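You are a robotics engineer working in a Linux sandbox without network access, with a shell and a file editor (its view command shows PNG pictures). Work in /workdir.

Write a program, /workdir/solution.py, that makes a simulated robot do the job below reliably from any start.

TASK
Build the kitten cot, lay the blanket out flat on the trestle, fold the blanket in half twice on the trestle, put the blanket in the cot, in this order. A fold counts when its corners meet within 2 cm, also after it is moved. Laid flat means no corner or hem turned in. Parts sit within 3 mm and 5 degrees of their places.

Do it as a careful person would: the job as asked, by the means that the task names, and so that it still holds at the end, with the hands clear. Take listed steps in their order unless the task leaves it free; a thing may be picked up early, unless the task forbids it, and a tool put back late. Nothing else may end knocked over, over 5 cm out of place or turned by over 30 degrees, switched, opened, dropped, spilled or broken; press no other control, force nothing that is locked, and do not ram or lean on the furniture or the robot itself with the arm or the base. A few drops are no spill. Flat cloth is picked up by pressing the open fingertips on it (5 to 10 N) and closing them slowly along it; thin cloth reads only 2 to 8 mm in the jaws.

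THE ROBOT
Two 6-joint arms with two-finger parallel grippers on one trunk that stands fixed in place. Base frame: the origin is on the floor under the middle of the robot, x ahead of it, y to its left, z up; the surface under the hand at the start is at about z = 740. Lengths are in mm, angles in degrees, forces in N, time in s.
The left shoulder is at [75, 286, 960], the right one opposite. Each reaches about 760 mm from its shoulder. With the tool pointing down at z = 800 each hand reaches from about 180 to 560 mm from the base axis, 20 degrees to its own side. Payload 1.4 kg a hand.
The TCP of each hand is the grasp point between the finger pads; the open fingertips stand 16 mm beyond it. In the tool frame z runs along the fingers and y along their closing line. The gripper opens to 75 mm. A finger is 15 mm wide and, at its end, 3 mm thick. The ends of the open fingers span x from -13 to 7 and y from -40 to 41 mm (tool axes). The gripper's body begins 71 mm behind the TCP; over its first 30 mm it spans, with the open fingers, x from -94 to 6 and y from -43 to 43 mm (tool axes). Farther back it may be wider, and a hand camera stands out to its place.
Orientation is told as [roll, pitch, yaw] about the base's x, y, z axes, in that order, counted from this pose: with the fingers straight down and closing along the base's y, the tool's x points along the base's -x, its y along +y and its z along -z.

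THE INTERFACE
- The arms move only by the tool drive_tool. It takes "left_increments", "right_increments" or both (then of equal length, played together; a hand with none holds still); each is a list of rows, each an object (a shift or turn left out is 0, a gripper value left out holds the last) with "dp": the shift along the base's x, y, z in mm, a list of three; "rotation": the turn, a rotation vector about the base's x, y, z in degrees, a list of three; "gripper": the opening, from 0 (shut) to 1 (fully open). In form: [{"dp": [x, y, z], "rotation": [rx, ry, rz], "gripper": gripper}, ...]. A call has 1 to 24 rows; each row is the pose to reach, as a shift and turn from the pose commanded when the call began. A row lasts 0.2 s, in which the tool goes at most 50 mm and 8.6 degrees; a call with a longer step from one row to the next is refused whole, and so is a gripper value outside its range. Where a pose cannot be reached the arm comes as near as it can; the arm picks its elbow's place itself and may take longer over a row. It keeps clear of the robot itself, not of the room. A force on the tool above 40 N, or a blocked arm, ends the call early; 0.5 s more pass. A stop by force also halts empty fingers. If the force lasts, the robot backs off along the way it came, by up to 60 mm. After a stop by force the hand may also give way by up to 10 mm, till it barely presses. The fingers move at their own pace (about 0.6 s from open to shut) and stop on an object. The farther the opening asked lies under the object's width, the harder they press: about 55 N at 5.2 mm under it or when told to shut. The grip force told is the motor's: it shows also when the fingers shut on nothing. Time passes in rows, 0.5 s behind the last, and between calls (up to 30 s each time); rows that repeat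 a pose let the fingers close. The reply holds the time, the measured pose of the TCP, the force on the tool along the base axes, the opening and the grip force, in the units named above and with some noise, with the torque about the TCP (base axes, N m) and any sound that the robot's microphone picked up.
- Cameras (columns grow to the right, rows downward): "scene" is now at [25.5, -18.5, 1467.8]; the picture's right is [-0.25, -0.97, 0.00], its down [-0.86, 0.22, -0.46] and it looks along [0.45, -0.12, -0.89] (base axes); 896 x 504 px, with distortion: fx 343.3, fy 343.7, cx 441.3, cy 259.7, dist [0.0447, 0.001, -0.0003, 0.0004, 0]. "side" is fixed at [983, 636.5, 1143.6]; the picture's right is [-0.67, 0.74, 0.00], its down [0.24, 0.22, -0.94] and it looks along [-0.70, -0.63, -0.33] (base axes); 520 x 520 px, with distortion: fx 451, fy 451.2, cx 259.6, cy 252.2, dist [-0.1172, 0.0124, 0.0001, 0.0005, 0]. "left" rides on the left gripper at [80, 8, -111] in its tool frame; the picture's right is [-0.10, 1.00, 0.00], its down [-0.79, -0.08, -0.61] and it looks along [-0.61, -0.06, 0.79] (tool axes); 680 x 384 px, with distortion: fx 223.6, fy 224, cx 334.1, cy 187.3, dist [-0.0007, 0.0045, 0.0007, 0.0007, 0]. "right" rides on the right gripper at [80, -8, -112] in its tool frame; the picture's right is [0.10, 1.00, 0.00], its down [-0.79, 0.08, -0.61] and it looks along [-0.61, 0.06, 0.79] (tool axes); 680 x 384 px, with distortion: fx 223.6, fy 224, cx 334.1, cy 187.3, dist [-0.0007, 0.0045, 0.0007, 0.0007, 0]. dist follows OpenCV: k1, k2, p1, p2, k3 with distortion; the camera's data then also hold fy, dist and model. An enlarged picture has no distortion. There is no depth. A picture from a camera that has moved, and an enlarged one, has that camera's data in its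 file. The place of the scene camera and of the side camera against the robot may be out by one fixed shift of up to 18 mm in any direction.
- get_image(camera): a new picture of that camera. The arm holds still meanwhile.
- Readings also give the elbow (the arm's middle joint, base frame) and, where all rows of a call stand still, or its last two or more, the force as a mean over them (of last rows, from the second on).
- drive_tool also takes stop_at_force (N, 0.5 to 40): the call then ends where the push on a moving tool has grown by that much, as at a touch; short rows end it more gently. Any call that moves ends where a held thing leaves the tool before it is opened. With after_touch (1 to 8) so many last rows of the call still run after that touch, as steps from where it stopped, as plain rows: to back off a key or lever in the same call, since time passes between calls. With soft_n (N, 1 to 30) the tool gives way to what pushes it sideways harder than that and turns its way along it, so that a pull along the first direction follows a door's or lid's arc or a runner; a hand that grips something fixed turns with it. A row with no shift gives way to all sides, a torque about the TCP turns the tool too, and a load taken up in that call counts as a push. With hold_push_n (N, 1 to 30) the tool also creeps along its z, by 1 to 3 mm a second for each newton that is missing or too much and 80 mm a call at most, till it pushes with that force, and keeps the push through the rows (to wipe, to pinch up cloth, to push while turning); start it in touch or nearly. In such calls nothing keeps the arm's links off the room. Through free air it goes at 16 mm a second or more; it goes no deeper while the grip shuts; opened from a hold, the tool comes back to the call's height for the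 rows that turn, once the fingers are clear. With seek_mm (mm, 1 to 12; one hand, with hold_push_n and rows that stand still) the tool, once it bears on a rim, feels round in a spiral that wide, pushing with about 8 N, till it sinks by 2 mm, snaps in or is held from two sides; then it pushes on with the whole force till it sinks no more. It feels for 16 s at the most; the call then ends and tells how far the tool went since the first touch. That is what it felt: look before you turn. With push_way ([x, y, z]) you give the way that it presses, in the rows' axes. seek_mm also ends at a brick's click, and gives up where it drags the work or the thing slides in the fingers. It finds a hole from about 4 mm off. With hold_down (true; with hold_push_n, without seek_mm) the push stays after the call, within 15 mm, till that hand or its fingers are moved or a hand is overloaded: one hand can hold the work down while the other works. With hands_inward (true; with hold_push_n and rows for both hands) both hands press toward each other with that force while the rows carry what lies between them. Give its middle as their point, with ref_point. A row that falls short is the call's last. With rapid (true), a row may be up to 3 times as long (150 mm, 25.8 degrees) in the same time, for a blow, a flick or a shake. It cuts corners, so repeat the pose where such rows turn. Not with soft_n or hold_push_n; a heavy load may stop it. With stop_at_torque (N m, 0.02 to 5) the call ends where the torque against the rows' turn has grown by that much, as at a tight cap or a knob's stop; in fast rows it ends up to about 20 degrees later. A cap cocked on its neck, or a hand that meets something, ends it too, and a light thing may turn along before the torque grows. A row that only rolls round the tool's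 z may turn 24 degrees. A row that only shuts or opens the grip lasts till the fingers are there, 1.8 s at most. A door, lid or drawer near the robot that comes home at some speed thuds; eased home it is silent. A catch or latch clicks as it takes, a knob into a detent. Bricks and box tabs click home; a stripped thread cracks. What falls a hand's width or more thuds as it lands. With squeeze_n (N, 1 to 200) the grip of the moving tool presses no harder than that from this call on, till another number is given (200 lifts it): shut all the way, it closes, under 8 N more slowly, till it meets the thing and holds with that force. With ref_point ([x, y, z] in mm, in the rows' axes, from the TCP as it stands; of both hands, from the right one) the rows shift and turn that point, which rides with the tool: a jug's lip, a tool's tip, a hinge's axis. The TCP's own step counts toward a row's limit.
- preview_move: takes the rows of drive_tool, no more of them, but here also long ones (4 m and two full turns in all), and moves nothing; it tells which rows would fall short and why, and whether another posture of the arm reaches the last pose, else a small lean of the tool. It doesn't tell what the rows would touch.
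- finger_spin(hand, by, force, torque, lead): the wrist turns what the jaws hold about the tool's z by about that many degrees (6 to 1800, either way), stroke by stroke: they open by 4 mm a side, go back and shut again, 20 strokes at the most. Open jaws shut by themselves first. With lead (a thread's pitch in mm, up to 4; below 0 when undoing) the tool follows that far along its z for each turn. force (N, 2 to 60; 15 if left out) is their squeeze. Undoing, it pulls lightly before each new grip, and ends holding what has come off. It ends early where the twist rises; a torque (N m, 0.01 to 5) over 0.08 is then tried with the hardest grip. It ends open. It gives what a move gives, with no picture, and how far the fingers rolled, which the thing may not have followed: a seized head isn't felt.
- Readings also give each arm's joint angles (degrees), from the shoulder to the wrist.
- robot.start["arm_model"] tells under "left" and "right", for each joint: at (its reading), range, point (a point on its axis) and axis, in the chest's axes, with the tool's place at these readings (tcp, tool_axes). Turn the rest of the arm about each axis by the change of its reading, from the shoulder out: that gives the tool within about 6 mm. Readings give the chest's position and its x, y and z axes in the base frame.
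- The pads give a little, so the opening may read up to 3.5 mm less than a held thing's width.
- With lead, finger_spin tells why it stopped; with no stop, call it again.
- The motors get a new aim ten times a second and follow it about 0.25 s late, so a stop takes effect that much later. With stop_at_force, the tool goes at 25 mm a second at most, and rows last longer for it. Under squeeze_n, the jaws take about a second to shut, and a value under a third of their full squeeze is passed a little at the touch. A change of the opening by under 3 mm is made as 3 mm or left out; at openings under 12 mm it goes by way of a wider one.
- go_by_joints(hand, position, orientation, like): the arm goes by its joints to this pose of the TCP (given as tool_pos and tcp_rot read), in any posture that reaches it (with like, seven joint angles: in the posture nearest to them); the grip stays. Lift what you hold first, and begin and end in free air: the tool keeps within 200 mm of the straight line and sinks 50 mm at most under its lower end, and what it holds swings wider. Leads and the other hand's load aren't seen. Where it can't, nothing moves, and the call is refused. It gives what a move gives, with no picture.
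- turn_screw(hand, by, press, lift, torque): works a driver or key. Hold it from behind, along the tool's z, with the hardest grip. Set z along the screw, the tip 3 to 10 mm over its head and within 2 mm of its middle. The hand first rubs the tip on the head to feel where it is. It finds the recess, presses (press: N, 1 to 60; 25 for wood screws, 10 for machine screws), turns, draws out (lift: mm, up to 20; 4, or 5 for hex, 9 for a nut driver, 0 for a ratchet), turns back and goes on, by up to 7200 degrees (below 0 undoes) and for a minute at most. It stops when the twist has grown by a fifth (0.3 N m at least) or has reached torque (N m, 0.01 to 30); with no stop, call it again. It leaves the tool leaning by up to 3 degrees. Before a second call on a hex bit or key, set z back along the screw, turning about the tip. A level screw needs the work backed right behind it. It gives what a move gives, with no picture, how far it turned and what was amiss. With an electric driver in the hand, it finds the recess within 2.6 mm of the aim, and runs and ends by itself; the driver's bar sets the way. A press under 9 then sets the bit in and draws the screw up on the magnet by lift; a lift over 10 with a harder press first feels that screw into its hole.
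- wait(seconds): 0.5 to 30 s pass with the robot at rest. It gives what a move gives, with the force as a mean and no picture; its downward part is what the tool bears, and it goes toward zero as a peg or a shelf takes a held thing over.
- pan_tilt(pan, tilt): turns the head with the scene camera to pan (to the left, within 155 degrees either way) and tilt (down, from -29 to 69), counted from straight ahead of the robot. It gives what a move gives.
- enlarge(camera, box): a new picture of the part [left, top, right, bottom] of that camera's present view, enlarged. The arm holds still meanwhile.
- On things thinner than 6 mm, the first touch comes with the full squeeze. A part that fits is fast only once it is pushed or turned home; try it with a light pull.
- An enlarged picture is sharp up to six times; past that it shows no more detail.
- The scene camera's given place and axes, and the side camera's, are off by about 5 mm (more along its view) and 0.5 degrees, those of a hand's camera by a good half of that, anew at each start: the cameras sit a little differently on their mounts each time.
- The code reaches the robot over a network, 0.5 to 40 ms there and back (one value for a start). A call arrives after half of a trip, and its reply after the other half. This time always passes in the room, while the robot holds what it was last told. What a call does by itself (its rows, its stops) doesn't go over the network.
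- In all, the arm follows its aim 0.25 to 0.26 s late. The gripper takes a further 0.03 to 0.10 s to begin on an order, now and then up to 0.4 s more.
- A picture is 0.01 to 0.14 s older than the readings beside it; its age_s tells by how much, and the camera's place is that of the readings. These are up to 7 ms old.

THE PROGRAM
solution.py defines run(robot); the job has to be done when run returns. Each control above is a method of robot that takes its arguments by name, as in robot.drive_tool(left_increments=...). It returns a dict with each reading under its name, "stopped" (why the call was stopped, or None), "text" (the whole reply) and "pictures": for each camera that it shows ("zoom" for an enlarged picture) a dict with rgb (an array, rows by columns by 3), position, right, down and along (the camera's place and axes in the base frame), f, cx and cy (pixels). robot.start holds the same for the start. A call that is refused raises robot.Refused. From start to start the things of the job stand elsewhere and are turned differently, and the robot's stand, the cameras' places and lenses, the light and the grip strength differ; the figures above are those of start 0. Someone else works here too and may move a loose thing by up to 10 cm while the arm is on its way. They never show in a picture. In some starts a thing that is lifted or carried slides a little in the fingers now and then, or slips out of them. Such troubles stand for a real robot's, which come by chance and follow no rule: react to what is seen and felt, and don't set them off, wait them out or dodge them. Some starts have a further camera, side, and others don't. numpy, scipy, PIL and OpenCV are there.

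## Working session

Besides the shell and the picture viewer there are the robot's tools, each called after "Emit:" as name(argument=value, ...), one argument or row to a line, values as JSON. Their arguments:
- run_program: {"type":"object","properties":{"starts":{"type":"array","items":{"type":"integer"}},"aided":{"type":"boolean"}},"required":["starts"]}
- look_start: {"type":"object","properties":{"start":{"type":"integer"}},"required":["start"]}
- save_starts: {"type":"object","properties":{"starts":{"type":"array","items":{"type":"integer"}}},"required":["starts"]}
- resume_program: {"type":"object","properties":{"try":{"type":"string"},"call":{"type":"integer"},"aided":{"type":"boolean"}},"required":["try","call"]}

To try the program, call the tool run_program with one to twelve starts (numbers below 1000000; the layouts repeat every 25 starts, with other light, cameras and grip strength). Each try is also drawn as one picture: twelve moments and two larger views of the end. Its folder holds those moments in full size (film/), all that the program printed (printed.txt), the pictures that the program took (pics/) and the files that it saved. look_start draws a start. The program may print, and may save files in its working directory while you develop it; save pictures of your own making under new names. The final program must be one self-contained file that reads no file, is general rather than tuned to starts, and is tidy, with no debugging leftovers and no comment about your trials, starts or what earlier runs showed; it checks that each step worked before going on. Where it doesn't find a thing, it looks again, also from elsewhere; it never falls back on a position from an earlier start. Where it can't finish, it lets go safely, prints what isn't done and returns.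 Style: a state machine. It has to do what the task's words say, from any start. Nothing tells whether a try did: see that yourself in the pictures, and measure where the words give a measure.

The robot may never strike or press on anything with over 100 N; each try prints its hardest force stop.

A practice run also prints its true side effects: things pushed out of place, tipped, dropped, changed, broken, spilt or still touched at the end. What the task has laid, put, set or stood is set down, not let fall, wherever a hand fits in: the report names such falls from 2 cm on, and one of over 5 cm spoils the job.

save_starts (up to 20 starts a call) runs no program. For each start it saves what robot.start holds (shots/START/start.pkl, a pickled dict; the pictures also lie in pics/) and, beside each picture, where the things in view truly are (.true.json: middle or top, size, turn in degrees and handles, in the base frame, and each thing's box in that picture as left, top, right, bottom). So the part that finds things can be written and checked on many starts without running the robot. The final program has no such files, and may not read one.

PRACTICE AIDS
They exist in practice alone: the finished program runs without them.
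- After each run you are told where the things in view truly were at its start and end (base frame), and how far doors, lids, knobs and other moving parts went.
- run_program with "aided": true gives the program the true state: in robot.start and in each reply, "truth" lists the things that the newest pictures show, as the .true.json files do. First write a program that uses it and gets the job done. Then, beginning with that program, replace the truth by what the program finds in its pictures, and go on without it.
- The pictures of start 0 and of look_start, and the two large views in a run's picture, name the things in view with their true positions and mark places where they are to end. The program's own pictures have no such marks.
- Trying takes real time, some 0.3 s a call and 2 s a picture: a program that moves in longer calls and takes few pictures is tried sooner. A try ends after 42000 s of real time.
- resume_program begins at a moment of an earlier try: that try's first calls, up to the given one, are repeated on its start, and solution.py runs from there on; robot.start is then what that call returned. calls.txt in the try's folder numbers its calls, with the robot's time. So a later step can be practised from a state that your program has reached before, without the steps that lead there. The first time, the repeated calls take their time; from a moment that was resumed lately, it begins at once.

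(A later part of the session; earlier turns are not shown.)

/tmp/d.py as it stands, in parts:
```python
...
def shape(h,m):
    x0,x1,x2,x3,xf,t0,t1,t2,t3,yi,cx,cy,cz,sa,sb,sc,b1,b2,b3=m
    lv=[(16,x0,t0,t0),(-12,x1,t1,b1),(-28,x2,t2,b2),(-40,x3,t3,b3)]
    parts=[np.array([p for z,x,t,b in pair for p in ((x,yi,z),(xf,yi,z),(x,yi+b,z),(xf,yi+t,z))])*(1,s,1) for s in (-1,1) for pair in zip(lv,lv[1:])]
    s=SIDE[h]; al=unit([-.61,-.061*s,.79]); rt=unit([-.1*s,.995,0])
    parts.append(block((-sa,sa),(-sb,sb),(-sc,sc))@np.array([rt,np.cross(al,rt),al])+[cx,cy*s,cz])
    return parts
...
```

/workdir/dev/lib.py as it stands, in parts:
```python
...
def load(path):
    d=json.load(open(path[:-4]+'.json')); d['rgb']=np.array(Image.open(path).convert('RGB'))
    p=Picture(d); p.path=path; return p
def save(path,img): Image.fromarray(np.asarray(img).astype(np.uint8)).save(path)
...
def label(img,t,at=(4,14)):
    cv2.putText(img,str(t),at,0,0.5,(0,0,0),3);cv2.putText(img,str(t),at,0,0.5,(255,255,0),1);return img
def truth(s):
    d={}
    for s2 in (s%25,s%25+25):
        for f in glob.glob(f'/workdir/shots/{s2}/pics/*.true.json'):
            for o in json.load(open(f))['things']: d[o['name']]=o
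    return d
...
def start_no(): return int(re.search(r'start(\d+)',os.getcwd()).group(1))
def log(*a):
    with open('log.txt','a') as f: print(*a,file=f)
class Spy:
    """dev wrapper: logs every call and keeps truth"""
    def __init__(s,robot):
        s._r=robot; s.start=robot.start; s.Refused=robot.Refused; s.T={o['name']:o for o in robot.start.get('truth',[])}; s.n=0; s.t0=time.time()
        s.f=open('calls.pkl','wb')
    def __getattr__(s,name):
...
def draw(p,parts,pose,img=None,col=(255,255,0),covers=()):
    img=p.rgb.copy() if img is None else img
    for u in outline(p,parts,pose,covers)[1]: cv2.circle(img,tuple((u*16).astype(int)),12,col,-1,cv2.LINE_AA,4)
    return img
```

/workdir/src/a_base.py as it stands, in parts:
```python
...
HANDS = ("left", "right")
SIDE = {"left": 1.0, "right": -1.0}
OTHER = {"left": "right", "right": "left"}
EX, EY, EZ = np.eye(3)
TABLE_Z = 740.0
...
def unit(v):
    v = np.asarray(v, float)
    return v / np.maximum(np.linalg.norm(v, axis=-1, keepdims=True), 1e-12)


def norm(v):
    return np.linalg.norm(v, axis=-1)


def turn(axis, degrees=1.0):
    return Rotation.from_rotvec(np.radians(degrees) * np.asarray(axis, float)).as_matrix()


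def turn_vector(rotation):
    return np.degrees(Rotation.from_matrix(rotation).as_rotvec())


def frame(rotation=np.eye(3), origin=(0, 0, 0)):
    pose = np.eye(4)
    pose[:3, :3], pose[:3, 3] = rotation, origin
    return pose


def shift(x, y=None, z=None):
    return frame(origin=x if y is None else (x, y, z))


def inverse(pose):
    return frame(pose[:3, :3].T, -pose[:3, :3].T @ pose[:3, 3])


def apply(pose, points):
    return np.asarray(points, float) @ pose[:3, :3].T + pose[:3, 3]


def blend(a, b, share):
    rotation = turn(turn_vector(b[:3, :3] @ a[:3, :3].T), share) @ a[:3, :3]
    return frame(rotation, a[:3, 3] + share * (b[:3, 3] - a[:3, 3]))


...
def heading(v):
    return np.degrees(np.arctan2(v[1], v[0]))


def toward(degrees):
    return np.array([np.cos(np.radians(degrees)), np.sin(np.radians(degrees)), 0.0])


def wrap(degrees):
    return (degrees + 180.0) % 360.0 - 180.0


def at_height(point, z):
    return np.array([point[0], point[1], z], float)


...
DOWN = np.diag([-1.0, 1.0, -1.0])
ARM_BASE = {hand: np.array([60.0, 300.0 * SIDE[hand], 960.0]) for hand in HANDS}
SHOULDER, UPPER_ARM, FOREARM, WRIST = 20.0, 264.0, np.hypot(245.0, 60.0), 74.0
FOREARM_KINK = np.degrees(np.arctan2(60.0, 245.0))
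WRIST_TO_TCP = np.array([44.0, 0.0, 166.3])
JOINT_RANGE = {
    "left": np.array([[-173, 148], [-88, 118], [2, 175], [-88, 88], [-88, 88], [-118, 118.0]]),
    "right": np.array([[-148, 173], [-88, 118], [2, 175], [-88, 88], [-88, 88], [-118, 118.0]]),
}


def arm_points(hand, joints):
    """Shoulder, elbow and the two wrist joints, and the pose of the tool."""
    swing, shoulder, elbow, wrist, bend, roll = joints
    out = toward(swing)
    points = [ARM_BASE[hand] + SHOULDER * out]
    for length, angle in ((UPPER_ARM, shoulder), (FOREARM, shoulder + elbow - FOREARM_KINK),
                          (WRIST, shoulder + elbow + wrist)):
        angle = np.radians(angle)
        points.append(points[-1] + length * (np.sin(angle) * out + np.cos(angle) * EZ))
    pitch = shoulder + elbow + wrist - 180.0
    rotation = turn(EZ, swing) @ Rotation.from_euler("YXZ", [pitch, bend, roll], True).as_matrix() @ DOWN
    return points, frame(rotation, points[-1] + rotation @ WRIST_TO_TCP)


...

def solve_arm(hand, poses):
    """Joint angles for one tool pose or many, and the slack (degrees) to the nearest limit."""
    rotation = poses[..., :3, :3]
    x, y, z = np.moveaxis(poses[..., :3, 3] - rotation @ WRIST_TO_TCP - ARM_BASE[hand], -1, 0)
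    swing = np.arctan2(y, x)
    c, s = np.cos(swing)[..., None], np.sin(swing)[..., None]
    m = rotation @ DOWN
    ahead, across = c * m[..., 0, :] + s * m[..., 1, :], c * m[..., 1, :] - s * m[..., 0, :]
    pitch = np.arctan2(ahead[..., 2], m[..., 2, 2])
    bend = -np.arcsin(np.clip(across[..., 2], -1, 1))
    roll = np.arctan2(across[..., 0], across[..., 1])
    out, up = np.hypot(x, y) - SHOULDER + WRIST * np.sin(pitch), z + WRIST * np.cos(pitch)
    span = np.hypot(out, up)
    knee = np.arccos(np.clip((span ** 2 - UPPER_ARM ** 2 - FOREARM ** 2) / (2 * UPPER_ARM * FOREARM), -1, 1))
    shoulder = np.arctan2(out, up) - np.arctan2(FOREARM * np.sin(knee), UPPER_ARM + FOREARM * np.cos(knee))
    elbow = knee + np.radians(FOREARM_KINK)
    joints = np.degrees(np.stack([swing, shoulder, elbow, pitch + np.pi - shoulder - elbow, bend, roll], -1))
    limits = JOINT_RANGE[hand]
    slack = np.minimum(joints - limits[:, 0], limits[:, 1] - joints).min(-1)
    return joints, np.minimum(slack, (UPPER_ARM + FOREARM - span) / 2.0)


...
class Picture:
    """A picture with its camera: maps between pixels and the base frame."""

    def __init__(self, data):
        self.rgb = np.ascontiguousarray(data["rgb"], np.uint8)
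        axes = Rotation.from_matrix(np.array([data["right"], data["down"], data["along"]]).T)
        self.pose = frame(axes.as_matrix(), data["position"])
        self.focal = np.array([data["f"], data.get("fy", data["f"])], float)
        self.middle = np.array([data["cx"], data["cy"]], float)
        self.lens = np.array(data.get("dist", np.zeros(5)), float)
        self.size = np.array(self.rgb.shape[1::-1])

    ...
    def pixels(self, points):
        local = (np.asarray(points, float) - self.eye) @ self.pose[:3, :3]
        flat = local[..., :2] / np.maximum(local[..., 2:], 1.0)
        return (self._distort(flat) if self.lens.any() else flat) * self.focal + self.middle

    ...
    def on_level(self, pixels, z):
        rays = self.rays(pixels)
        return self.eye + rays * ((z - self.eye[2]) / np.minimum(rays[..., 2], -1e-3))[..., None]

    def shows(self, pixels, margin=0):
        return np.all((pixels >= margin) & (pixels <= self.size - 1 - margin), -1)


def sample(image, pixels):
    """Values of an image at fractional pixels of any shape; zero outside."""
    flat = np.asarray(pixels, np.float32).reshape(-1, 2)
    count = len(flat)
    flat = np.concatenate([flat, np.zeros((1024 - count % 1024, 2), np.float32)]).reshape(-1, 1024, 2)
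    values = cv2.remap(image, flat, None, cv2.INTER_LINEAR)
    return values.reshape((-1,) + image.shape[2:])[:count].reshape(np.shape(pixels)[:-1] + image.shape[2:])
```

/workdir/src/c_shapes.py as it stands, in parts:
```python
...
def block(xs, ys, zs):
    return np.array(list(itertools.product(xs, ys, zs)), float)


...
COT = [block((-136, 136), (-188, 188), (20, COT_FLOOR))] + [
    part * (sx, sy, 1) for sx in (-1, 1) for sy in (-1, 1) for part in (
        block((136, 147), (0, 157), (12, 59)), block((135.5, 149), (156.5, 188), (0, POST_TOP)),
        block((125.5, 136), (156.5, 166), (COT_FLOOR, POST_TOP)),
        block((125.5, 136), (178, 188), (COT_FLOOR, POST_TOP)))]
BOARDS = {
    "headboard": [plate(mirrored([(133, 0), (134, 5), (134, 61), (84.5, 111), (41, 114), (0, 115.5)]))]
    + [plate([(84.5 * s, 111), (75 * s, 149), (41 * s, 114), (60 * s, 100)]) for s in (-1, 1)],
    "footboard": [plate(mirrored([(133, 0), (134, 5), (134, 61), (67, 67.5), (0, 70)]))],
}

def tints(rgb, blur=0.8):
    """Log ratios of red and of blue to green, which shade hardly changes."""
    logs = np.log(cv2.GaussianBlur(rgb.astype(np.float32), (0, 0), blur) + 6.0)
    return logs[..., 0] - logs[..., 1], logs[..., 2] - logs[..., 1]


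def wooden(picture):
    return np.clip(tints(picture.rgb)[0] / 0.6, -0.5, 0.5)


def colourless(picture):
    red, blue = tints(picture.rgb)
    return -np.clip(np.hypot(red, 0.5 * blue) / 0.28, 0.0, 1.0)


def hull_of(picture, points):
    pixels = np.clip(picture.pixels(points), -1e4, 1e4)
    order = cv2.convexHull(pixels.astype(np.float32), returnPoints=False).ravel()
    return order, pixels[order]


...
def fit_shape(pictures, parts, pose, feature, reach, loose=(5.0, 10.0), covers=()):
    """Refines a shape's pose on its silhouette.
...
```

```bash
cd /workdir
python3 - <<'E'
s=open('src/a_base.py').read()
a=s.index('def arm_points'); b=s.index('def solve_arm')
s=s[:a]+'''def about(axis, angles):
    """Rotations about one of the three axes, for an array of angles in radians."""
    i, j = (axis + 1) % 3, (axis + 2) % 3
    matrices = np.zeros(np.shape(angles) + (3, 3))
    matrices[..., axis, axis] = 1.0
    matrices[..., i, i] = matrices[..., j, j] = np.cos(angles)
    matrices[..., j, i], matrices[..., i, j] = np.sin(angles), -np.sin(angles)
    return matrices


def arm_points(hand, joints):
    """Shoulder, elbow and the two wrist joints, and the tool's pose, for one posture or many."""
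    swing, shoulder, elbow, wrist, bend, roll = np.moveaxis(np.radians(joints), -1, 0)
    plane = about(2, swing)
    points = [ARM_BASE[hand] + SHOULDER * plane[..., 0]]
    for length, angle in ((UPPER_ARM, shoulder), (FOREARM, shoulder + elbow - np.radians(FOREARM_KINK)),
                          (WRIST, shoulder + elbow + wrist)):
        points.append(points[-1] + length * (plane @ about(1, angle))[..., 2])
    rotation = plane @ about(1, shoulder + elbow + wrist - np.pi) @ about(0, bend) @ about(2, roll) @ DOWN
    return np.stack(points, -2), frame(rotation, points[-1] + rotation @ WRIST_TO_TCP)


def tool_pose(hand, joints):
    return arm_points(hand, joints)[1]


'''+s[b:]
s=s.replace('''    pose = np.eye(4)
    pose[:3, :3], pose[:3, 3] = rotation, origin
    return pose''','''    pose = np.zeros(np.broadcast_shapes(np.shape(rotation)[:-2], np.shape(origin)[:-1]) + (4, 4))
    pose[..., :3, :3], pose[..., :3, 3], pose[..., 3, 3] = rotation, origin, 1.0
    return pose''')
s=s.replace('''def apply(pose, points):
    return np.asarray(points, float) @ pose[:3, :3].T + pose[:3, 3]
''','''def apply(pose, points):
    """Carries points by one pose, or by each pose of a stack."""
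    origin = pose[:3, 3] if pose.ndim == 2 else pose[..., None, :3, 3]
    return np.asarray(points, float) @ np.swapaxes(pose[..., :3, :3], -1, -2) + origin
''')
s=s.replace('def solve_arm(hand, poses):','def solve_arm(hand, poses, offsets=np.zeros(6)):').replace('limits = JOINT_RANGE[hand]\n','limits = JOINT_RANGE[hand] + offsets[:, None]\n')
s=s.replace('''    def __init__(self, data):
        self.rgb = np.ascontiguousarray(data["rgb"], np.uint8)
''','''    def __init__(self, data, gains=(1.0, 1.0, 1.0), correction=np.eye(4)):
        self.rgb = np.asarray(data["rgb"], np.float32) * np.float32(gains)
''').replace('self.pose = frame(axes.as_matrix(), data["position"])','self.pose = correction @ frame(axes.as_matrix(), data["position"])')
s=s.replace('''        flat = local[..., :2] / np.maximum(local[..., 2:], 1.0)
''','''        flat = local[..., :2] / np.maximum(local[..., 2], 0.2 * norm(local[..., :2]) + 1e-6)[..., None]
''')
open('src/a_base.py','w').write(s)
s=open('src/c_shapes.py').read()
s=s.replace('''    return np.clip(tints(picture.rgb)[0] / 0.6, -0.5, 0.5)''','''    red, blue = tints(picture.rgb)
    return np.clip(np.minimum(red, -0.1 - blue + np.maximum(0.3 - red, 0)) / 0.5, -0.5, 0.5)''')
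s=s.replace('np.hypot(red, 0.5 * blue) / 0.28','np.hypot(red - 0.01, 0.5 * (blue + 0.05)) / 0.24')
s=s.replace('''

def tints(''','''
RACK = block((-80, 80), (-47, 47), (0, 26))
RACK_SLOT = {"headboard": shift(0, 25, 6), "footboard": shift(0, -25, 6)}
LEAFLET = [np.array([(x, y, z) for x in (-210, 210) for y, z in ((0, 0), (3, 0), (133, 265), (136, 265))], float)]


def gripper_shape(hand, gap):
    """The finger ends and the hand camera, and the parts of the hand that may hide them."""
    inner, side = gap / 2 + 0.3, SIDE[hand]
    levels = ((16, -6.5, 2.1), (-12, -30.3, 7.5), (-28, -44.0, 14.5))
    parts = [np.array([(x, s * y, z) for z, back, thickness in pair for x in (back, 5.0)
                       for y in (inner, inner + thickness)])
             for s in (-1, 1) for pair in zip(levels, levels[1:])]
    along, right = unit([-0.61, -0.061 * side, 0.79]), unit([-0.1 * side, 0.995, 0])
    parts.append(block(*[(-10.1, 10.1)] * 3) @ [right, np.cross(along, right), along] + (86.4, 7.8 * side, -120.1))
    rest = [block((-96, 6), (s * inner, s * (inner + 18)), (-55, -27)) for s in (-1, 1)]
    rest += [block((-98, 8), (-inner - 24, inner + 24), (-78, -50)), block((-92, -10), (-33, 33), (-230, -70)),
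             block((-20, 72), (5 * side - 7, 5 * side + 7), (-128, -112))]
    return parts, rest


def tints(''',1)
s+='''

def fill(picture, solids, scale=1.0):
    """The pixels that convex solids take up."""
    mask = np.zeros((picture.size[::-1] * scale).astype(int), np.uint8)
    for solid in solids:
        cv2.fillConvexPoly(mask, (hull_of(picture, solid)[1] * scale * 8).astype(np.int32), 1, shift=3)
    return mask.view(bool)


def search_shape(picture, parts, evidence, places, yaws):
    """The standing pose in which a shape covers the most evidence, and the mean evidence there."""
    rng = np.random.default_rng(0)
    sizes = np.array([np.prod(np.sort(np.ptp(part, axis=0))[1:]) for part in parts])
    inner = np.array([rng.dirichlet(np.full(len(parts[i]), 0.15)) @ parts[i]
                      for i in rng.choice(len(parts), 50, p=sizes / sizes.sum())])
    soft = cv2.GaussianBlur(evidence, (0, 0), 1.5)
    scores = np.array([sample(soft, picture.pixels(places[:, None] + inner @ turn(EZ, yaw).T)).mean(1)
                       for yaw in yaws])

    def placed(guess):
        return frame(turn(EZ, guess[2] / 2), at_height(guess, TABLE_Z))

    def covered(guess):
        return evidence[fill(picture, [apply(placed(guess), part) for part in parts])]

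    rows, columns = np.unravel_index(np.argsort(-scores, axis=None)[:300], scores.shape)
    guesses = sorted((np.r_[places[j, :2], 2 * yaws[i]] for i, j in zip(rows, columns)),
                     key=lambda guess: -covered(guess).sum())
    best = min((optimize.minimize(lambda guess: -covered(guess).sum(), guess, method="Nelder-Mead", options={
        "initial_simplex": guess + np.r_[np.zeros((1, 3)), 15 * np.eye(3)], "xatol": 0.5, "fatol": 5, "maxfev": 150})
        for guess in guesses[:12:3]), key=lambda result: result.fun).x
    return placed(best), covered(best).sum() / max(len(covered(best)), 1)
'''
open('src/c_shapes.py','w').write(s)
E
git init -q . 2>/dev/null; mv src/c_shapes.py src/b_shapes.py; rm src/b_rig.py
cat > src/c_room.py <<'E'


# ---------------------------------------------------------------- clearances

class Boxes:
    """A set of obstacles, each given as a pose and the points that it spans there."""

    def __init__(self, items):
        self.items = list(items)

    def __add__(self, other):
        return Boxes(self.items + other.items)

    def distance(self, points):
        nearest = np.full(np.shape(points)[:-1], 1e3)
        for pose, corners in self.items:
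            low, high = corners.min(0), corners.max(0)
            beyond = np.abs(apply(inverse(pose), points) - (low + high) / 2) - (high - low) / 2
            nearest = np.minimum(nearest, norm(np.maximum(beyond, 0)) + np.minimum(beyond.max(-1), 0))
        return nearest

    def solids(self):
        return [apply(pose, corners) for pose, corners in self.items]


BEAM = block((-100, 160), (-410, 410), (840, 900))
BODY = Boxes([(np.eye(4), BEAM), (np.eye(4), block((-90, 0), (-45, 45), (0, 1600))),
              (np.eye(4), block((-90, 80), (-80, 100), (1430, 1600)))])
TABLE_TOP = Boxes([(np.eye(4), block((-2000, 2000), (-2000, 2000), (0, TABLE_Z)))])
FINGER_BALLS = np.array([(0, 2, 11, 5), (-5, 3, -2, 8), (-5, 6, -24, 11), (-28, 5, -20, 9),
                         (-8, 11, -48, 14), (-45, 11, -46, 14), (-82, 11, -52, 14)], float)
HAND_BALLS = np.array([(-15, 25, -78, 22), (-15, -25, -78, 22), (-73, 25, -80, 25), (-73, -25, -80, 25),
                       (-44, 0, -115, 34), (-50, 0, -166, 44), (86, 0, -120, 22), (40, 0, -120, 12)], float)
LINK_BALLS = np.array([(0, 0.5, 42), (0, 0.75, 45), (1, 0, 55), (1, 0.25, 42), (1, 0.5, 36), (1, 0.75, 34), (2, 0, 45)])


def arm_balls(hand, joints, gap=75.0, load=(), fingers=True):
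    """Centres and radii of balls that cover the arm, its hand and a load (balls in the tool's frame)."""
    points, pose = arm_points(hand, joints)
    local = [HAND_BALLS, np.reshape(load, (-1, 4))]
    if fingers:
        local += [(FINGER_BALLS + (0, gap / 2, 0, 0)) * (1, s, 1, 1) for s in (-1, 1)]
    local = np.concatenate(local)
    link, share = LINK_BALLS[:, 0].astype(int), LINK_BALLS[:, 1:2]
    centres = points[..., link, :] * (1 - share) + points[..., link + 1, :] * share
    return np.concatenate([centres, apply(pose, local[:, :3])], -2), np.r_[LINK_BALLS[:, 2], local[:, 3]]


def clearance(balls, boxes):
    return (boxes.distance(balls[0]) - balls[1]).min(-1)


def between(first, second):
    """The least distance between two sets of balls."""
    distances = norm(first[0][..., :, None, :] - second[0][..., None, :, :])
    return (distances - first[1][:, None] - second[1]).min((-1, -2))


def sight(eye, points, balls):
    """For each point, by how much the line of sight to it passes the balls."""
    rays, centres = unit(points - eye), balls[0] - eye
    along = np.minimum(rays @ np.swapaxes(centres, -1, -2), norm(points - eye)[..., None])
    return (norm(centres[..., None, :, :] - along[..., None] * rays[..., None, :]) - balls[1]).min(-1)


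def shade(picture, balls, grow=0.0):
    """The pixels that balls hide."""
    mask = np.zeros(picture.size[::-1], np.uint8)
    for centre, radius in zip(*balls):
        ray = unit(centre - picture.eye)
        across = unit(np.cross(ray, picture.pose[:3, 0] + 0.01))
        rim = Rotation.from_rotvec(np.outer(np.arange(12) * np.pi / 6, ray)).apply(across * (radius + grow))
        cv2.fillConvexPoly(mask, hull_of(picture, centre + rim)[1].astype(np.int32), 1)
    return mask.view(bool)
E
cat > src/d_rig.py <<'E'


# ---------------------------------------------------------------- the robot

class Trouble(Exception):
    """A step did not work out."""


class Rig:
    """Moves the arms to absolute poses and takes pictures, both corrected by what it has measured."""

    ROW_MM, ROW_DEGREES, ROWS = 46.0, 7.8, 24
    STIFFNESS = np.array([80.0, 80.0, 80.0, 10.0, 10.0, 10.0]) * 1000

    def __init__(self, robot):
        self.robot = robot
        self.reading = robot.start
        self.offsets = {hand: np.zeros(6) for hand in HANDS}
        self.bias = {hand: np.zeros(6) for hand in HANDS}
        self.command = {hand: self._read(hand) for hand in HANDS}
        self.goal = dict(self.command)
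        self.load = {hand: () for hand in HANDS}
        self.gains, self.correction = np.ones(3), np.eye(4)
        self.view = Picture(robot.start["pictures"]["scene"])

    def _read(self, hand):
        rotation = Rotation.from_euler("xyz", self.reading[hand + "_tcp_rot"], True).as_matrix()
        return frame(rotation @ DOWN, self.reading[hand + "_tool_pos"])

    def solve(self, hand, poses):
        return solve_arm(hand, poses, self.offsets[hand])

    def joints(self, hand):
        return solve_arm(hand, self._read(hand))[0] + self.offsets[hand]

    def pose(self, hand):
        return tool_pose(hand, self.joints(hand))

    def gap(self, hand):
        return self.reading[hand + "_finger_gap"]

    def balls(self, hand):
        return arm_balls(hand, self.joints(hand), self.gap(hand), self.load[hand])

    def lag(self, hand):
        return self.goal[hand][:3, 3] - self.pose(hand)[:3, 3]

    def lean(self, hand, pose, force):
        """How far the soft joints must be asked past a pose to push with a force there."""
        joints = self.solve(hand, pose)[0]
        tips = apply(tool_pose(hand, joints + np.r_[np.zeros((1, 6)), 0.1 * np.eye(6)]), [16 * EZ])[:, 0]
        return np.degrees((tips[1:] - tips[0]) / np.radians(0.1) @ force / self.STIFFNESS)

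    def play(self, paths, grips=None, pace=1.0, bias=None, rows=1, **options):
        """Plays joint paths of equal length together, easing in and out.

        grips gives a hand's opening, or its openings spread over the move; bias the joint angles
        by which the command is to lie past the path's end.
        """
        bias = {hand: (bias or {}).get(hand, self.bias[hand]) for hand in paths}
        motor, effort = {}, 1e-6
        for hand, path in paths.items():
            first = solve_arm(hand, self.command[hand])[0] - path[0]
            motor[hand] = path + np.linspace(first, bias[hand] - self.offsets[hand], len(path))
            motor[hand] = np.clip(motor[hand], MOTOR_RANGE[hand][:, 0], MOTOR_RANGE[hand][:, 1])
            poses = tool_pose(hand, motor[hand])
            turns = Rotation.from_matrix(poses[1:, :3, :3] @ poses[:-1, :3, :3].swapaxes(1, 2)).magnitude()
            effort = np.maximum.reduce([effort + 0 * turns, np.degrees(turns) / self.ROW_DEGREES,
                                        norm(np.diff(poses[:, :3, 3], axis=0)) / self.ROW_MM / pace,
                                        np.abs(np.diff(motor[hand], axis=0)).max(1) / 12.0])
        spent = np.r_[0, np.cumsum(effort)]
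        rows = max(rows, int(np.ceil(spent[-1] + min(2.0, 1.5 * np.sqrt(spent[-1])))))
        speeds = np.minimum(np.minimum(np.arange(1, rows + 1), np.arange(rows, 0, -1)), 3)
        while spent[-1] * speeds.max() / speeds.sum() > 1:
            speeds = np.insert(speeds, len(speeds) // 2, speeds.max())
        marks = spent[-1] * np.cumsum(speeds) / speeds.sum()
        tracks = {hand: tool_pose(hand, np.stack([np.interp(marks, spent, q) for q in motor[hand].T], 1))
                  for hand in paths}
        openings = {hand: np.interp(np.linspace(0, 1, len(marks) + 1)[1:], np.linspace(0, 1, np.size(grip)),
                                    np.ravel(grip)) for hand, grip in (grips or {}).items()}
        for first in range(0, len(marks), self.ROWS):
            part = slice(first, first + self.ROWS)
            self._drive({hand: track[part] for hand, track in tracks.items()},
                        {hand: opening[part] for hand, opening in openings.items()}, options)
        self.bias.update(bias)
        self.goal.update({hand: tool_pose(hand, path[-1]) for hand, path in paths.items()})

    def _drive(self, tracks, openings, options):
        increments = {}
        for hand, track in tracks.items():
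            start = self.command[hand]
            increments[hand + "_increments"] = rows = [
                {"dp": (pose[:3, 3] - start[:3, 3]).round(3).tolist(),
                 "rotation": turn_vector(pose[:3, :3] @ start[:3, :3].T).round(3).tolist()} for pose in track]
            for row, opening in zip(rows, openings.get(hand, ())):
                row["gripper"] = float(np.clip(opening / 75.0, 0, 1))
        self.reading = self.robot.drive_tool(**increments, **options)
        self.command.update({hand: track[-1] for hand, track in tracks.items()})
        if self.reading["stopped"]:
            for hand in tracks:
                self.command[hand], self.goal[hand], self.bias[hand] = self._read(hand), self.pose(hand), np.zeros(6)
            raise Trouble("a move was stopped: %s" % self.reading["stopped"])

    def through(self, hand, poses, start=None):
        """Joint path along straight lines through poses, and its least slack."""
        poses = [self.goal[hand] if start is None else start] + list(poses)
        dense = [poses[0]] + [blend(a, b, share) for a, b in zip(poses, poses[1:]) for share in np.arange(1, 13) / 12]
        joints, slack = self.solve(hand, np.array(dense))
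        return joints, slack.min()

    def move(self, goals, grips=None, **options):
        """Moves hands in straight lines, each to a pose or through equally many poses."""
        self.play({hand: self.through(hand, np.reshape(goal, (-1, 4, 4)))[0] for hand, goal in goals.items()},
                  grips, **options)

    def grip(self, grips, **options):
        self.move({hand: self.goal[hand] for hand in grips}, grips, **options)

    def settle(self, hands, tolerance=2.0, rounds=3):
        """Takes out the sag and friction that leave the hands off their goals."""
        probes = np.array([(0, 0, 16), (60, 0, 0), (0, 60, 0)])
        for _ in range(rounds):
            off = [hand for hand in hands
                   if norm(apply(self.goal[hand], probes) - apply(self.pose(hand), probes)).max() > tolerance]
            if not off:
                return
            self.move({hand: self.goal[hand] for hand in off}, bias={hand: np.clip(
                self.bias[hand] + self.solve(hand, self.goal[hand])[0] - self.joints(hand), -MOST_BIAS, MOST_BIAS)
                for hand in off})

    def relax(self, hands):
        """Lets the command come to where the hands are, so that they stop pushing."""
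        self.move({hand: self.pose(hand) for hand in hands}, bias=unbiased(hands))

    def route(self, hand, end, boxes, other=None, margin=20.0):
        """A clear joint path to a posture, straight or by way of one or two others; None if there is none."""
        start = self.solve(hand, self.goal[hand])[0]
        other = self.balls(OTHER[hand]) if other is None else other
        rng = np.random.default_rng(0)

        def room(path):
            balls = arm_balls(hand, path, max(self.gap(hand), 0 if len(self.load[hand]) else 60), self.load[hand])
            return np.minimum(clearance(balls, boxes), between(balls, other))

        shares = np.linspace(0, 1, 49)
        ends = np.minimum(room(np.array([start, end])) - 2, margin)
        needed = np.interp(shares, [0, 0.2, 0.8, 1], [ends[0], margin, margin, ends[1]])
        for attempt in range(400):
            lift = np.array([0, -1, -0.3, 0, 0, 0]) * min(attempt, 4) * 6
            stray = (rng.normal(size=6) + 0.5 * rng.normal(size=(2, 6))) * min(max(attempt - 4, 0) ** 0.7 * 2, 40)
            stops = np.clip(np.linspace(start, end, 4)[1:3] + lift + stray, *(MOTOR_RANGE[hand] + (6, -6)).T)
            stops = np.r_[[start], stops if attempt else np.linspace(start, end, 4)[1:3], [end]]
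            path = np.stack([np.interp(shares, np.linspace(0, 1, 4), q) for q in stops.T], 1)
            wrists = arm_points(hand, path)[0][:, 3] - ARM_BASE[hand]
            ahead = wrists[:, 0] * np.cos(np.radians(path[:, 0])) + wrists[:, 1] * np.sin(np.radians(path[:, 0]))
            if ahead.min() > min(80, ahead[0] - 1, ahead[-1] - 1) and (room(path) >= needed).all():
                return path
        return None

    def travel(self, goals, boxes, grips=None, pace=1.0):
        """Takes hands through free air to poses, together where their ways are clear of each other."""
        ends = {hand: self.solve(hand, pose)[0] for hand, pose in goals.items()}
        paths = {hand: self.route(hand, end, boxes) for hand, end in ends.items()}
        paths = {hand: path for hand, path in paths.items() if path is not None}
        if not paths:
            raise Trouble("no clear way for the arm")
        if len(paths) == 2 and between(*(arm_balls(hand, paths[hand], 75, self.load[hand])
                                         for hand in HANDS))[4:-4].min() < 15:
            paths.popitem()
        self.play(paths, {hand: grip for hand, grip in (grips or {}).items() if hand in paths}, pace,
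                  unbiased(hand for hand in paths if not len(self.load[hand])))
        if len(paths) < len(goals):
            self.travel({hand: pose for hand, pose in goals.items() if hand not in paths}, boxes, grips, pace)

    def look(self):
        self.view = Picture(self.robot.get_image(camera="scene")["pictures"]["scene"], self.gains, self.correction)
        return self.view

    def close_up(self, points, margin=4):
        pixels = self.view.pixels(points)
        low = np.clip(pixels.min(0) - margin, 0, self.view.size - 20)
        high = np.clip(pixels.max(0) + margin, low + 20, self.view.size)
        reply = self.robot.enlarge(camera="scene", box=[int(v) for v in np.r_[low, high]])
        return Picture(reply["pictures"]["zoom"], self.gains, self.correction)

    def correct_camera(self, change):
        self.correction = change @ self.correction
        self.view.pose = change @ self.view.pose


def unbiased(hands):
    return {hand: np.zeros(6) for hand in hands}
E
python3 - <<'E'
s=open('/workdir/src/a_base.py').read()
s=s.replace('''[-118, 118.0]]),
}
''','''[-118, 118.0]]),
}
MOTOR_RANGE = {hand: limits + [(1, -1), (1, -1), (18, -1), (1, -1), (1, -1), (1, -1)]
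               for hand, limits in JOINT_RANGE.items()}
MOST_BIAS = np.array([3.0, 4.0, 4.0, 9.0, 9.0, 12.0])
''')
open('/workdir/src/a_base.py','w').write(s)
E
cat > src/e_survey.py <<'E'


# ---------------------------------------------------------------- finding the things

RESTS = [np.array(q, float) for q in ((100, -12, 95, 80, 0, 0), (138, 40, 45, 80, 0, 0), (-15, 5, 80, 75, 0, 0))]


def rest_pose(hand, which=0):
    return tool_pose(hand, RESTS[which] * (SIDE[hand], 1, 1, 1, 1, 1))


def colour_masks(picture):
    red, blue = tints(picture.rgb)
    light = cv2.GaussianBlur(picture.rgb[..., 1], (0, 0), 0.8)
    green = (red < -0.11) & (blue > -0.42) & (blue < -0.04)
    level = np.median(light[green]) if green.any() else 100.0
    return {"green": green, "lawn": (red < 0) & (blue < -0.45),
            "wood": (red > 0.13) & (red < 0.5) & (blue < -0.3),
            "cloth": (red > 0.17) & (blue > -0.14) & (red + blue > 0.17),
            "white": (np.abs(red - 0.02) < 0.11) & (blue > -0.26) & (light > min(1.05 * level, 150))}


def largest(mask):
    labels, count = ndimage.label(mask)
    return labels == 1 + np.argmax(np.bincount(labels.ravel())[1:]) if count else mask


def opened(mask, size):
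    return cv2.morphologyEx(mask.view(np.uint8), cv2.MORPH_OPEN, np.ones((size, size), np.uint8)).view(bool)


class Scene:
    """Where the things of the job are, as far as they have been seen."""

    def __init__(self, rig):
        self.rig = rig
        self.table = self.table_size = self.cot = self.leaflet = self.rack = None
        self.boards = {}

    def boxes(self, *left_out):
        items = [(self.cot, part) for part in COT] if self.cot is not None and "cot" not in left_out else []
        for name, pose in self.boards.items():
            items += [(pose, part) for part in BOARDS[name] if name not in left_out]
        if self.rack is not None and "rack" not in left_out:
            items.append((self.rack, RACK))
        if self.leaflet is not None and "leaflet" not in left_out:
            items.append((self.leaflet @ frame(turn(EX, -26.6)), block((-210, 210), (0, 110), (0, 297))))
        return BODY + TABLE_TOP + Boxes(items)

    def rest(self, hands=HANDS, which=0):
        self.rig.travel({hand: rest_pose(hand, which) for hand in hands}, self.boxes())

    def balance_colours(self):
        """Scales the colours so that the robot's own grey beam has none."""
        view = self.rig.view
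        pixels = view.pixels(block(np.linspace(60, 135, 12), np.linspace(-200, 200, 40), [900]))
        colour = np.median(sample(cv2.blur(view.rgb, (5, 5)), pixels[view.shows(pixels, 3)]), 0)
        if np.isfinite(colour).all():
            self.rig.gains = self.rig.gains * np.clip(colour[1] / colour, 0.8, 1.25)

    def find_table(self, view):
        top = largest(opened(colour_masks(view)["green"], 5))
        if top.sum() < 0.04 * top.size:
            return False
        rim = max(cv2.findContours(top.view(np.uint8), cv2.RETR_EXTERNAL, cv2.CHAIN_APPROX_NONE)[0], key=len)
        centre, size, angle = cv2.minAreaRect(view.on_level(rim[:, 0], TABLE_Z)[:, :2].astype(np.float32))
        angle += 90 * (size[0] > size[1])
        angle += 180 * (toward(angle)[:2] @ centre < 0)
        self.table, self.table_size = frame(turn(EZ, angle), at_height(centre, TABLE_Z)), np.sort(size)
        return True

    def face_table(self):
        """Turns the head to the trestle, where it then stays."""
        rig = self.rig
        for pan in (None, 0, 50, -50):
            if pan is not None:
                rig.reading = rig.robot.pan_tilt(pan=pan, tilt=55)
            if self.find_table(rig.look()):
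                ahead = unit(at_height(self.table[:3, 3], 0)) + self.table[:3, 0]
                rig.reading = rig.robot.pan_tilt(pan=float(heading(ahead)) - 4, tilt=55)
                if self.find_table(rig.look()):
                    return
        raise Trouble("the trestle is not in sight")

    def places(self, step, inset):
        x, y = self.table_size / 2 - inset
        return apply(self.table, block(np.arange(-x, x, step), np.arange(-y, y, step), [0]))

    def evidence(self, colour, hidden=()):
        """+1 where the head camera shows a colour, -1 where it shows another, 0 where it can't tell."""
        view = self.rig.view
        masks = colour_masks(view)
        against = np.any([mask for name, mask in masks.items() if name not in (colour, "wood")], 0)
        unseen = fill(view, [BEAM, *hidden])
        for hand in HANDS:
            unseen |= shade(view, self.rig.balls(hand), 6)
            shoulder, elbow = arm_points(hand, self.rig.joints(hand))[0][:2]
            unseen |= shade(view, (np.linspace(shoulder, elbow, 8), np.full(8, 40)))
        return (masks[colour].astype(np.float32) - against) * ~unseen

    def find_cot(self):
        """Measures the cot where it was last seen, or else searches the trestle for it."""
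        for guess in (self.cot, None):
            if guess is None:
                guess, _ = search_shape(self.rig.look(), COT, self.evidence("wood"), self.places(30, 120),
                                        np.arange(0, 180, 10))
                old = self.table[:3, 0] if self.cot is None else self.cot[:3, 1]
                guess = guess @ frame(turn(EZ, 180 * (guess[:3, 1] @ old < 0)))
            picture = self.rig.close_up(apply(guess, np.concatenate(COT)), 8)
            loose = (2, 20) if self.cot is None else ((0.3, 0.3, 5), (20, 20, 2))
            for reach in (30, 10):
                guess, support = fit_shape([picture], COT, guess, wooden, reach, loose)
            trace("cot", guess[:3, 3], heading(guess[:3, 0]), support)
            if support > 0.5:
                self.cot = guess
                return
        raise Trouble("the cot is not in sight")

    def level_camera(self):
        """Corrects the head camera so that the cot stands level on the trestle."""
        eye = self.rig.view.eye
        change = shift(eye) @ frame(turn(np.degrees(np.cross(self.cot[:3, 2], EZ)))) @ shift(-eye)
        self.correct(shift(0, 0, TABLE_Z - (change @ self.cot)[2, 3]) @ change)

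    def correct(self, change):
        self.rig.correct_camera(change)
        self.table, self.cot, self.leaflet, self.rack = (
            None if pose is None else change @ pose for pose in (self.table, self.cot, self.leaflet, self.rack))
        self.boards = {name: change @ pose for name, pose in self.boards.items()}

    def find_leaflet(self):
        yaws = heading(self.table[:3, 0]) - 90 + np.arange(-48, 49, 8)
        pose, score = search_shape(self.rig.view, LEAFLET, self.evidence("white"), self.places(25, 130), yaws)
        trace("leaflet", pose[:3, 3], heading(pose[:3, 0]), score)
        if score > 0.4:
            self.leaflet = pose

    def find_rack(self, names):
        """Finds the rack by the boards that still stand in it."""
        parts = [apply(RACK_SLOT[name], part) for name in names for part in BOARDS[name]]
        hidden = [] if self.leaflet is None else [apply(self.leaflet, LEAFLET[0] * (1.03, 1, 1) + (0, -6, 0))]
        hidden += [apply(pose, part) for name, pose in self.boards.items() if name not in names for part in BOARDS[name]]
        view = self.rig.view
        evidence = self.evidence("white", hidden)
        evidence *= fill(view, [apply(self.table, block(*[(-s / 2 + 8, s / 2 - 8) for s in self.table_size], [0]))])
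        places = self.places(14, 60)
        near = cv2.dilate(opened(evidence > 0, 2).view(np.uint8), np.ones((31, 31), np.uint8))
        places = places[sample(near, view.pixels(places + 50 * EZ)) > 0]
        if not len(places):
            return False
        pose, score = search_shape(view, parts, evidence, places, np.arange(0, 360, 6))
        picture = self.rig.close_up(apply(pose, np.concatenate(parts)), 8)
        for reach in (14, 5):
            pose, support = fit_shape([picture], parts, pose, colourless, reach, ((0.2, 0.2, 4), (15, 15, 1)))
        trace("rack", pose[:3, 3], heading(pose[:3, 0]), score, support)
        if support > 0.55:
            self.rack = pose
            self.boards.update({name: pose @ RACK_SLOT[name] for name in names})
        return support > 0.55

    def seek_rack(self, names):
        for which in range(len(RESTS)):
            if which:
                self.rest(which=which)
                self.rig.look()
            if self.find_rack(names):
                return
        raise Trouble("the boards are not in sight")

    def see_hand(self, hand, reach):
        """The pose of a hand as the head camera sees it, or None."""
        rig = self.rig
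        pose = rig.pose(hand)
        parts, rest = gripper_shape(hand, rig.gap(hand))
        picture = rig.close_up(apply(pose, np.concatenate(parts)), 16)
        for reach in (reach, reach / 2, 5):
            pose, support = fit_shape([picture], parts, pose, colourless, reach, (3, 8),
                                      [apply(pose, part) for part in rest])
        trace("hand", hand, pose[:3, 3] - rig.pose(hand)[:3, 3], support, show=(picture, parts, pose))
        return pose if support > 0.65 else None

    def showing_postures(self, hand, count):
        """Varied postures in which the head camera sees the fingers against the trestle."""
        rig, eye = self.rig, self.rig.view.eye
        joints = np.random.default_rng(1).uniform((-70, -10, 30, -20, -55, -90), (70, 70, 140, 80, 55, 90), (30000, 6))
        poses = tool_pose(hand, joints)
        marks = apply(poses, [(0, 38, 10), (0, -38, 10), (86, 0, -120)])
        behind = apply(inverse(self.table), eye + (marks - eye) * (eye[2] - TABLE_Z) / (eye[2] - marks[..., 2:]))
        facing = np.einsum("nij,ni->nj", poses[:, :3, :3], unit(eye - poses[:, :3, 3]))
        good = ((np.abs(behind[..., :2]) < self.table_size / 2 - 45).all((1, 2)) & (behind[..., 0] < 20).all(1)
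                & (marks[..., 0] > 230).all(1) & (np.abs(poses[:, 2, 3] - TABLE_Z - 175) < 35)
                & (facing[:, 2] > -0.6) & (facing[:, 0] > 0.1) & (np.abs(facing[:, 1]) > 0.35)
                & (np.abs(facing[:, 1]) < 0.8) & (poses[:, 2, 2] < -0.45))
        joints, marks = joints[good], marks[good]
        balls = arm_balls(hand, joints)
        links = balls[0][:, :len(LINK_BALLS)], balls[1][:len(LINK_BALLS)]
        joints = joints[(clearance(balls, self.boxes()) > 45) & (sight(eye, marks, links).min(1) > 30)
                        & (SIDE[hand] * balls[0][..., 1] - balls[1] > 10).all(1)]
        chosen = [joints[np.argmin(norm(joints - joints.mean(0)))]]
        while len(chosen) < count:
            spread = np.min([norm((joints - q) * (2, 2, 1, 1, 1, 0.5)) for q in chosen], 0)
            chosen.append(joints[np.argsort(spread)[int(0.95 * len(spread))]])
        tour = [rig.joints(hand)]
        while chosen:
            tour.append(chosen.pop(int(np.argmin([np.abs(q - tour[-1]).max() for q in chosen]))))
        return tour[1:]

    def calibrate(self, count=7):
        """Finds the joints' zero errors and the head camera's place by watching the hands."""
        rig, sightings = self.rig, []
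        for postures in zip(*(self.showing_postures(hand, count) for hand in HANDS)):
            rig.travel({hand: tool_pose(hand, q) for hand, q in zip(HANDS, postures)}, self.boxes(),
                       dict.fromkeys(HANDS, 75))
            rig.grip(dict.fromkeys(HANDS, 75))
            for hand in HANDS:
                seen = self.see_hand(hand, 30)
                if seen is not None:
                    sightings.append((hand, rig.joints(hand) - rig.offsets[hand], seen))
        if min(sum(s[0] == hand for s in sightings) for hand in HANDS) < 3:
            raise Trouble("the hands were not seen well enough")
        eye, marks = rig.view.eye, np.array([(0, 38, 10), (0, -38, 10), (86, 0, -120)])

        def camera_change(x):
            return shift(eye + x[15:18]) @ frame(turn(x[12:15])) @ shift(-eye)

        def misses(x):
            errors = []
            for hand, joints, seen in sightings:
                points = apply(camera_change(x) @ seen, marks)
                error = apply(tool_pose(hand, joints + (x[:6] if hand == "left" else x[6:12])), marks) - points
                rays = unit(points - eye)
                errors.append(error - 0.75 * rays * (error * rays).sum(1, keepdims=True))
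            lifted = (camera_change(x) @ self.cot)[2, 3] - self.cot[2, 3]
            return np.r_[np.ravel(errors), x[:12] / 4, x[12:15] / (0.15, 0.15, 0.7), x[15:] / 12, lifted / 0.5]

        fit = optimize.least_squares(misses, np.zeros(18), loss="soft_l1")
        trace("calibration", len(sightings), fit.x, np.sqrt(np.mean(fit.fun ** 2)))
        self.correct(camera_change(fit.x))
        rig.offsets = {"left": fit.x[:6], "right": fit.x[6:12]}
        rig.goal = {hand: rig.pose(hand) for hand in HANDS}

    def survey(self):
        self.balance_colours()
        self.rest()
        self.face_table()
        self.find_cot()
        self.level_camera()
        self.find_table(self.rig.view)
        self.find_leaflet()
        self.seek_rack(list(BOARDS))
        self.calibrate()
E
python3 - <<'E'
s=open('/workdir/dev/lib.py').read()
s=s.replace("img=p.rgb.copy() if img is None else img","img=u8(p) if img is None else img")
s+='''
def u8(p): return np.clip(p.rgb,0,255).astype(np.uint8)
SPY=[None]; _k=[0]
def fmt(x):
    if isinstance(x,(float,np.floating)): return f'{x:.2f}'
    return str(x)
def trace(*a,show=None,img=None):
    s=SPY[0]
    if s is None: print(*map(fmt,a)); return
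    tag=''
    if show is not None or img is not None:
        _k[0]+=1; tag=f'd{_k[0]:03d}_{a[0]}.jpg'.replace(' ','_'); Image.fromarray(draw(*show) if img is None else img).save(tag,quality=88)
    log(f'[{s.n} t={s.t} r={time.time()-s.t0:.0f}]',*map(fmt,a),tag)
'''
s=s.replace("s.f=open('calls.pkl','wb')","s.f=open('calls.pkl','wb'); SPY[0]=s; s.t=0").replace("s.n+=1\n","s.n+=1; s.t=r.get('t',s.t)\n")
open('/workdir/dev/lib.py','w').write(s)
E
cat > solution.py <<'E'
import sys; sys.path.insert(0,'/workdir/dev')
from lib import *
import traceback
def run(robot):
  try:
    robot=Spy(robot); g=Rig(robot); sc=Scene(g); T=truth(start_no())
    sc.survey()
    log('ERR cot',sc.cot[:3,3]-at_height(T['cot']['top'],740),'rack',sc.rack[:3,3]-at_height(T['board rack']['centre'],740),round(wrap(heading(sc.rack[:3,0])-T['board rack']['yaw']),1),'table',sc.table[:3,3]-T['trestle']['top'],sc.table_size)
    sc.rest(); v=g.look(); im=u8(v)
    for P,c in sc.boxes().items: draw(v,[c],P,im)
    trace('all',img=im)
    pickle.dump({k:v for k,v in sc.__dict__.items() if k!='rig'}|{'view':v.__dict__},open('scene.pkl','wb'))
  except Exception: log(traceback.format_exc())
E
```

```text
(no output)
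```

Emit:
run_program(
  starts=[0,3,23],
)

```text
start 0: the program ran to its end; ended at 35 s after 37 calls; force stops 0; side effects: none; picture: runs/008_start0/film.png
truly, at the start (base frame, mm): headboard middle [354.0, 291.0, 820.0], turned 15.0 degrees; footboard middle [367.0, 243.0, 781.0], turned 15.0 degrees; blanket middle [349.0, -56.0, 763.0], its own corners [[323.0, 18.0, 747.0], [434.0, 46.0, 752.0], [327.0, -59.0, 794.0], [191.0, -143.0, 743.0]], 22% lying open; trestle top [530.0, 0.0, 740.0], turned -90.0 degrees; cot top [385.0, -420.0, 768.0], turned -90.0 degrees; board rack middle [361.0, 267.0, 753.0], turned 15.0 degrees; kitten cot middle [385.0, -420.0, 782.0], turned -90.0 degrees
truly, at the end (base frame, mm): headboard middle [354.0, 291.0, 820.0], turned 15.0 degrees; footboard middle [367.0, 243.0, 781.0], turned 15.0 degrees; blanket middle [349.0, -56.0, 763.0], its own corners [[323.0, 18.0, 747.0], [434.0, 46.0, 752.0], [327.0, -59.0, 794.0], [191.0, -143.0, 743.0]], 22% lying open; trestle top [530.0, 0.0, 740.0], turned -90.0 degrees; cot top [385.0, -420.0, 768.0], turned -90.0 degrees

start 3: the program ran to its end; ended at 44 s after 44 calls; force stops 0; side effects: none; picture: runs/008_start3/film.png
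truly, at the start (base frame, mm): headboard middle [54.0, 610.0, 820.0], turned 55.0 degrees; footboard middle [95.0, 582.0, 781.0], turned 55.0 degrees; blanket middle [456.0, 299.0, 764.0], its own corners [[376.0, 302.0, 744.0], [440.0, 431.0, 755.0], [455.0, 276.0, 803.0], [408.0, 129.0, 743.0]], 23% lying open; trestle top [481.0, 410.0, 740.0], turned -45.0 degrees; cot top [675.0, 11.0, 768.0], turned -45.0 degrees; board rack middle [75.0, 596.0, 753.0], turned 55.0 degrees
truly, at the end (base frame, mm): headboard middle [54.0, 610.0, 820.0], turned 55.0 degrees; footboard middle [95.0, 582.0, 781.0], turned 55.0 degrees; blanket middle [456.0, 299.0, 764.0], its own corners [[376.0, 302.0, 744.0], [440.0, 431.0, 755.0], [455.0, 276.0, 803.0], [408.0, 129.0, 743.0]], 23% lying open; trestle top [481.0, 410.0, 740.0], turned -45.0 degrees; cot top [675.0, 11.0, 768.0], turned -45.0 degrees; board rack middle [75.0, 596.0, 753.0], turned 55.0 degrees

start 23: the program ran to its end; ended at 36 s after 37 calls; force stops 0; side effects: none; picture: runs/008_start23/film.png
truly, at the start (base frame, mm): headboard middle [428.0, 280.0, 820.0], turned 13.0 degrees; footboard middle [440.0, 231.0, 781.0], turned 13.0 degrees; blanket middle [448.0, -188.0, 764.0], its own corners [[390.0, -128.0, 745.0], [510.0, -71.0, 749.0], [404.0, -243.0, 792.0], [285.0, -266.0, 746.0]], 23% lying open; trestle top [530.0, -150.0, 740.0], turned -90.0 degrees; cot top [385.0, -570.0, 768.0], turned -90.0 degrees; board rack middle [434.0, 256.0, 753.0], turned 13.0 degrees; kitten cot middle [385.0, -570.0, 782.0], turned -90.0 degrees; cot leaflet middle [660.0, -123.0, 873.0], turned -97.0 degrees
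truly, at the end (base frame, mm): headboard middle [428.0, 280.0, 820.0], turned 13.0 degrees; footboard middle [440.0, 231.0, 781.0], turned 13.0 degrees; blanket middle [448.0, -188.0, 764.0], its own corners [[390.0, -128.0, 745.0], [510.0, -71.0, 749.0], [404.0, -243.0, 792.0], [285.0, -266.0, 746.0]], 23% lying open; cot top [385.0, -570.0, 768.0], turned -90.0 degrees
```

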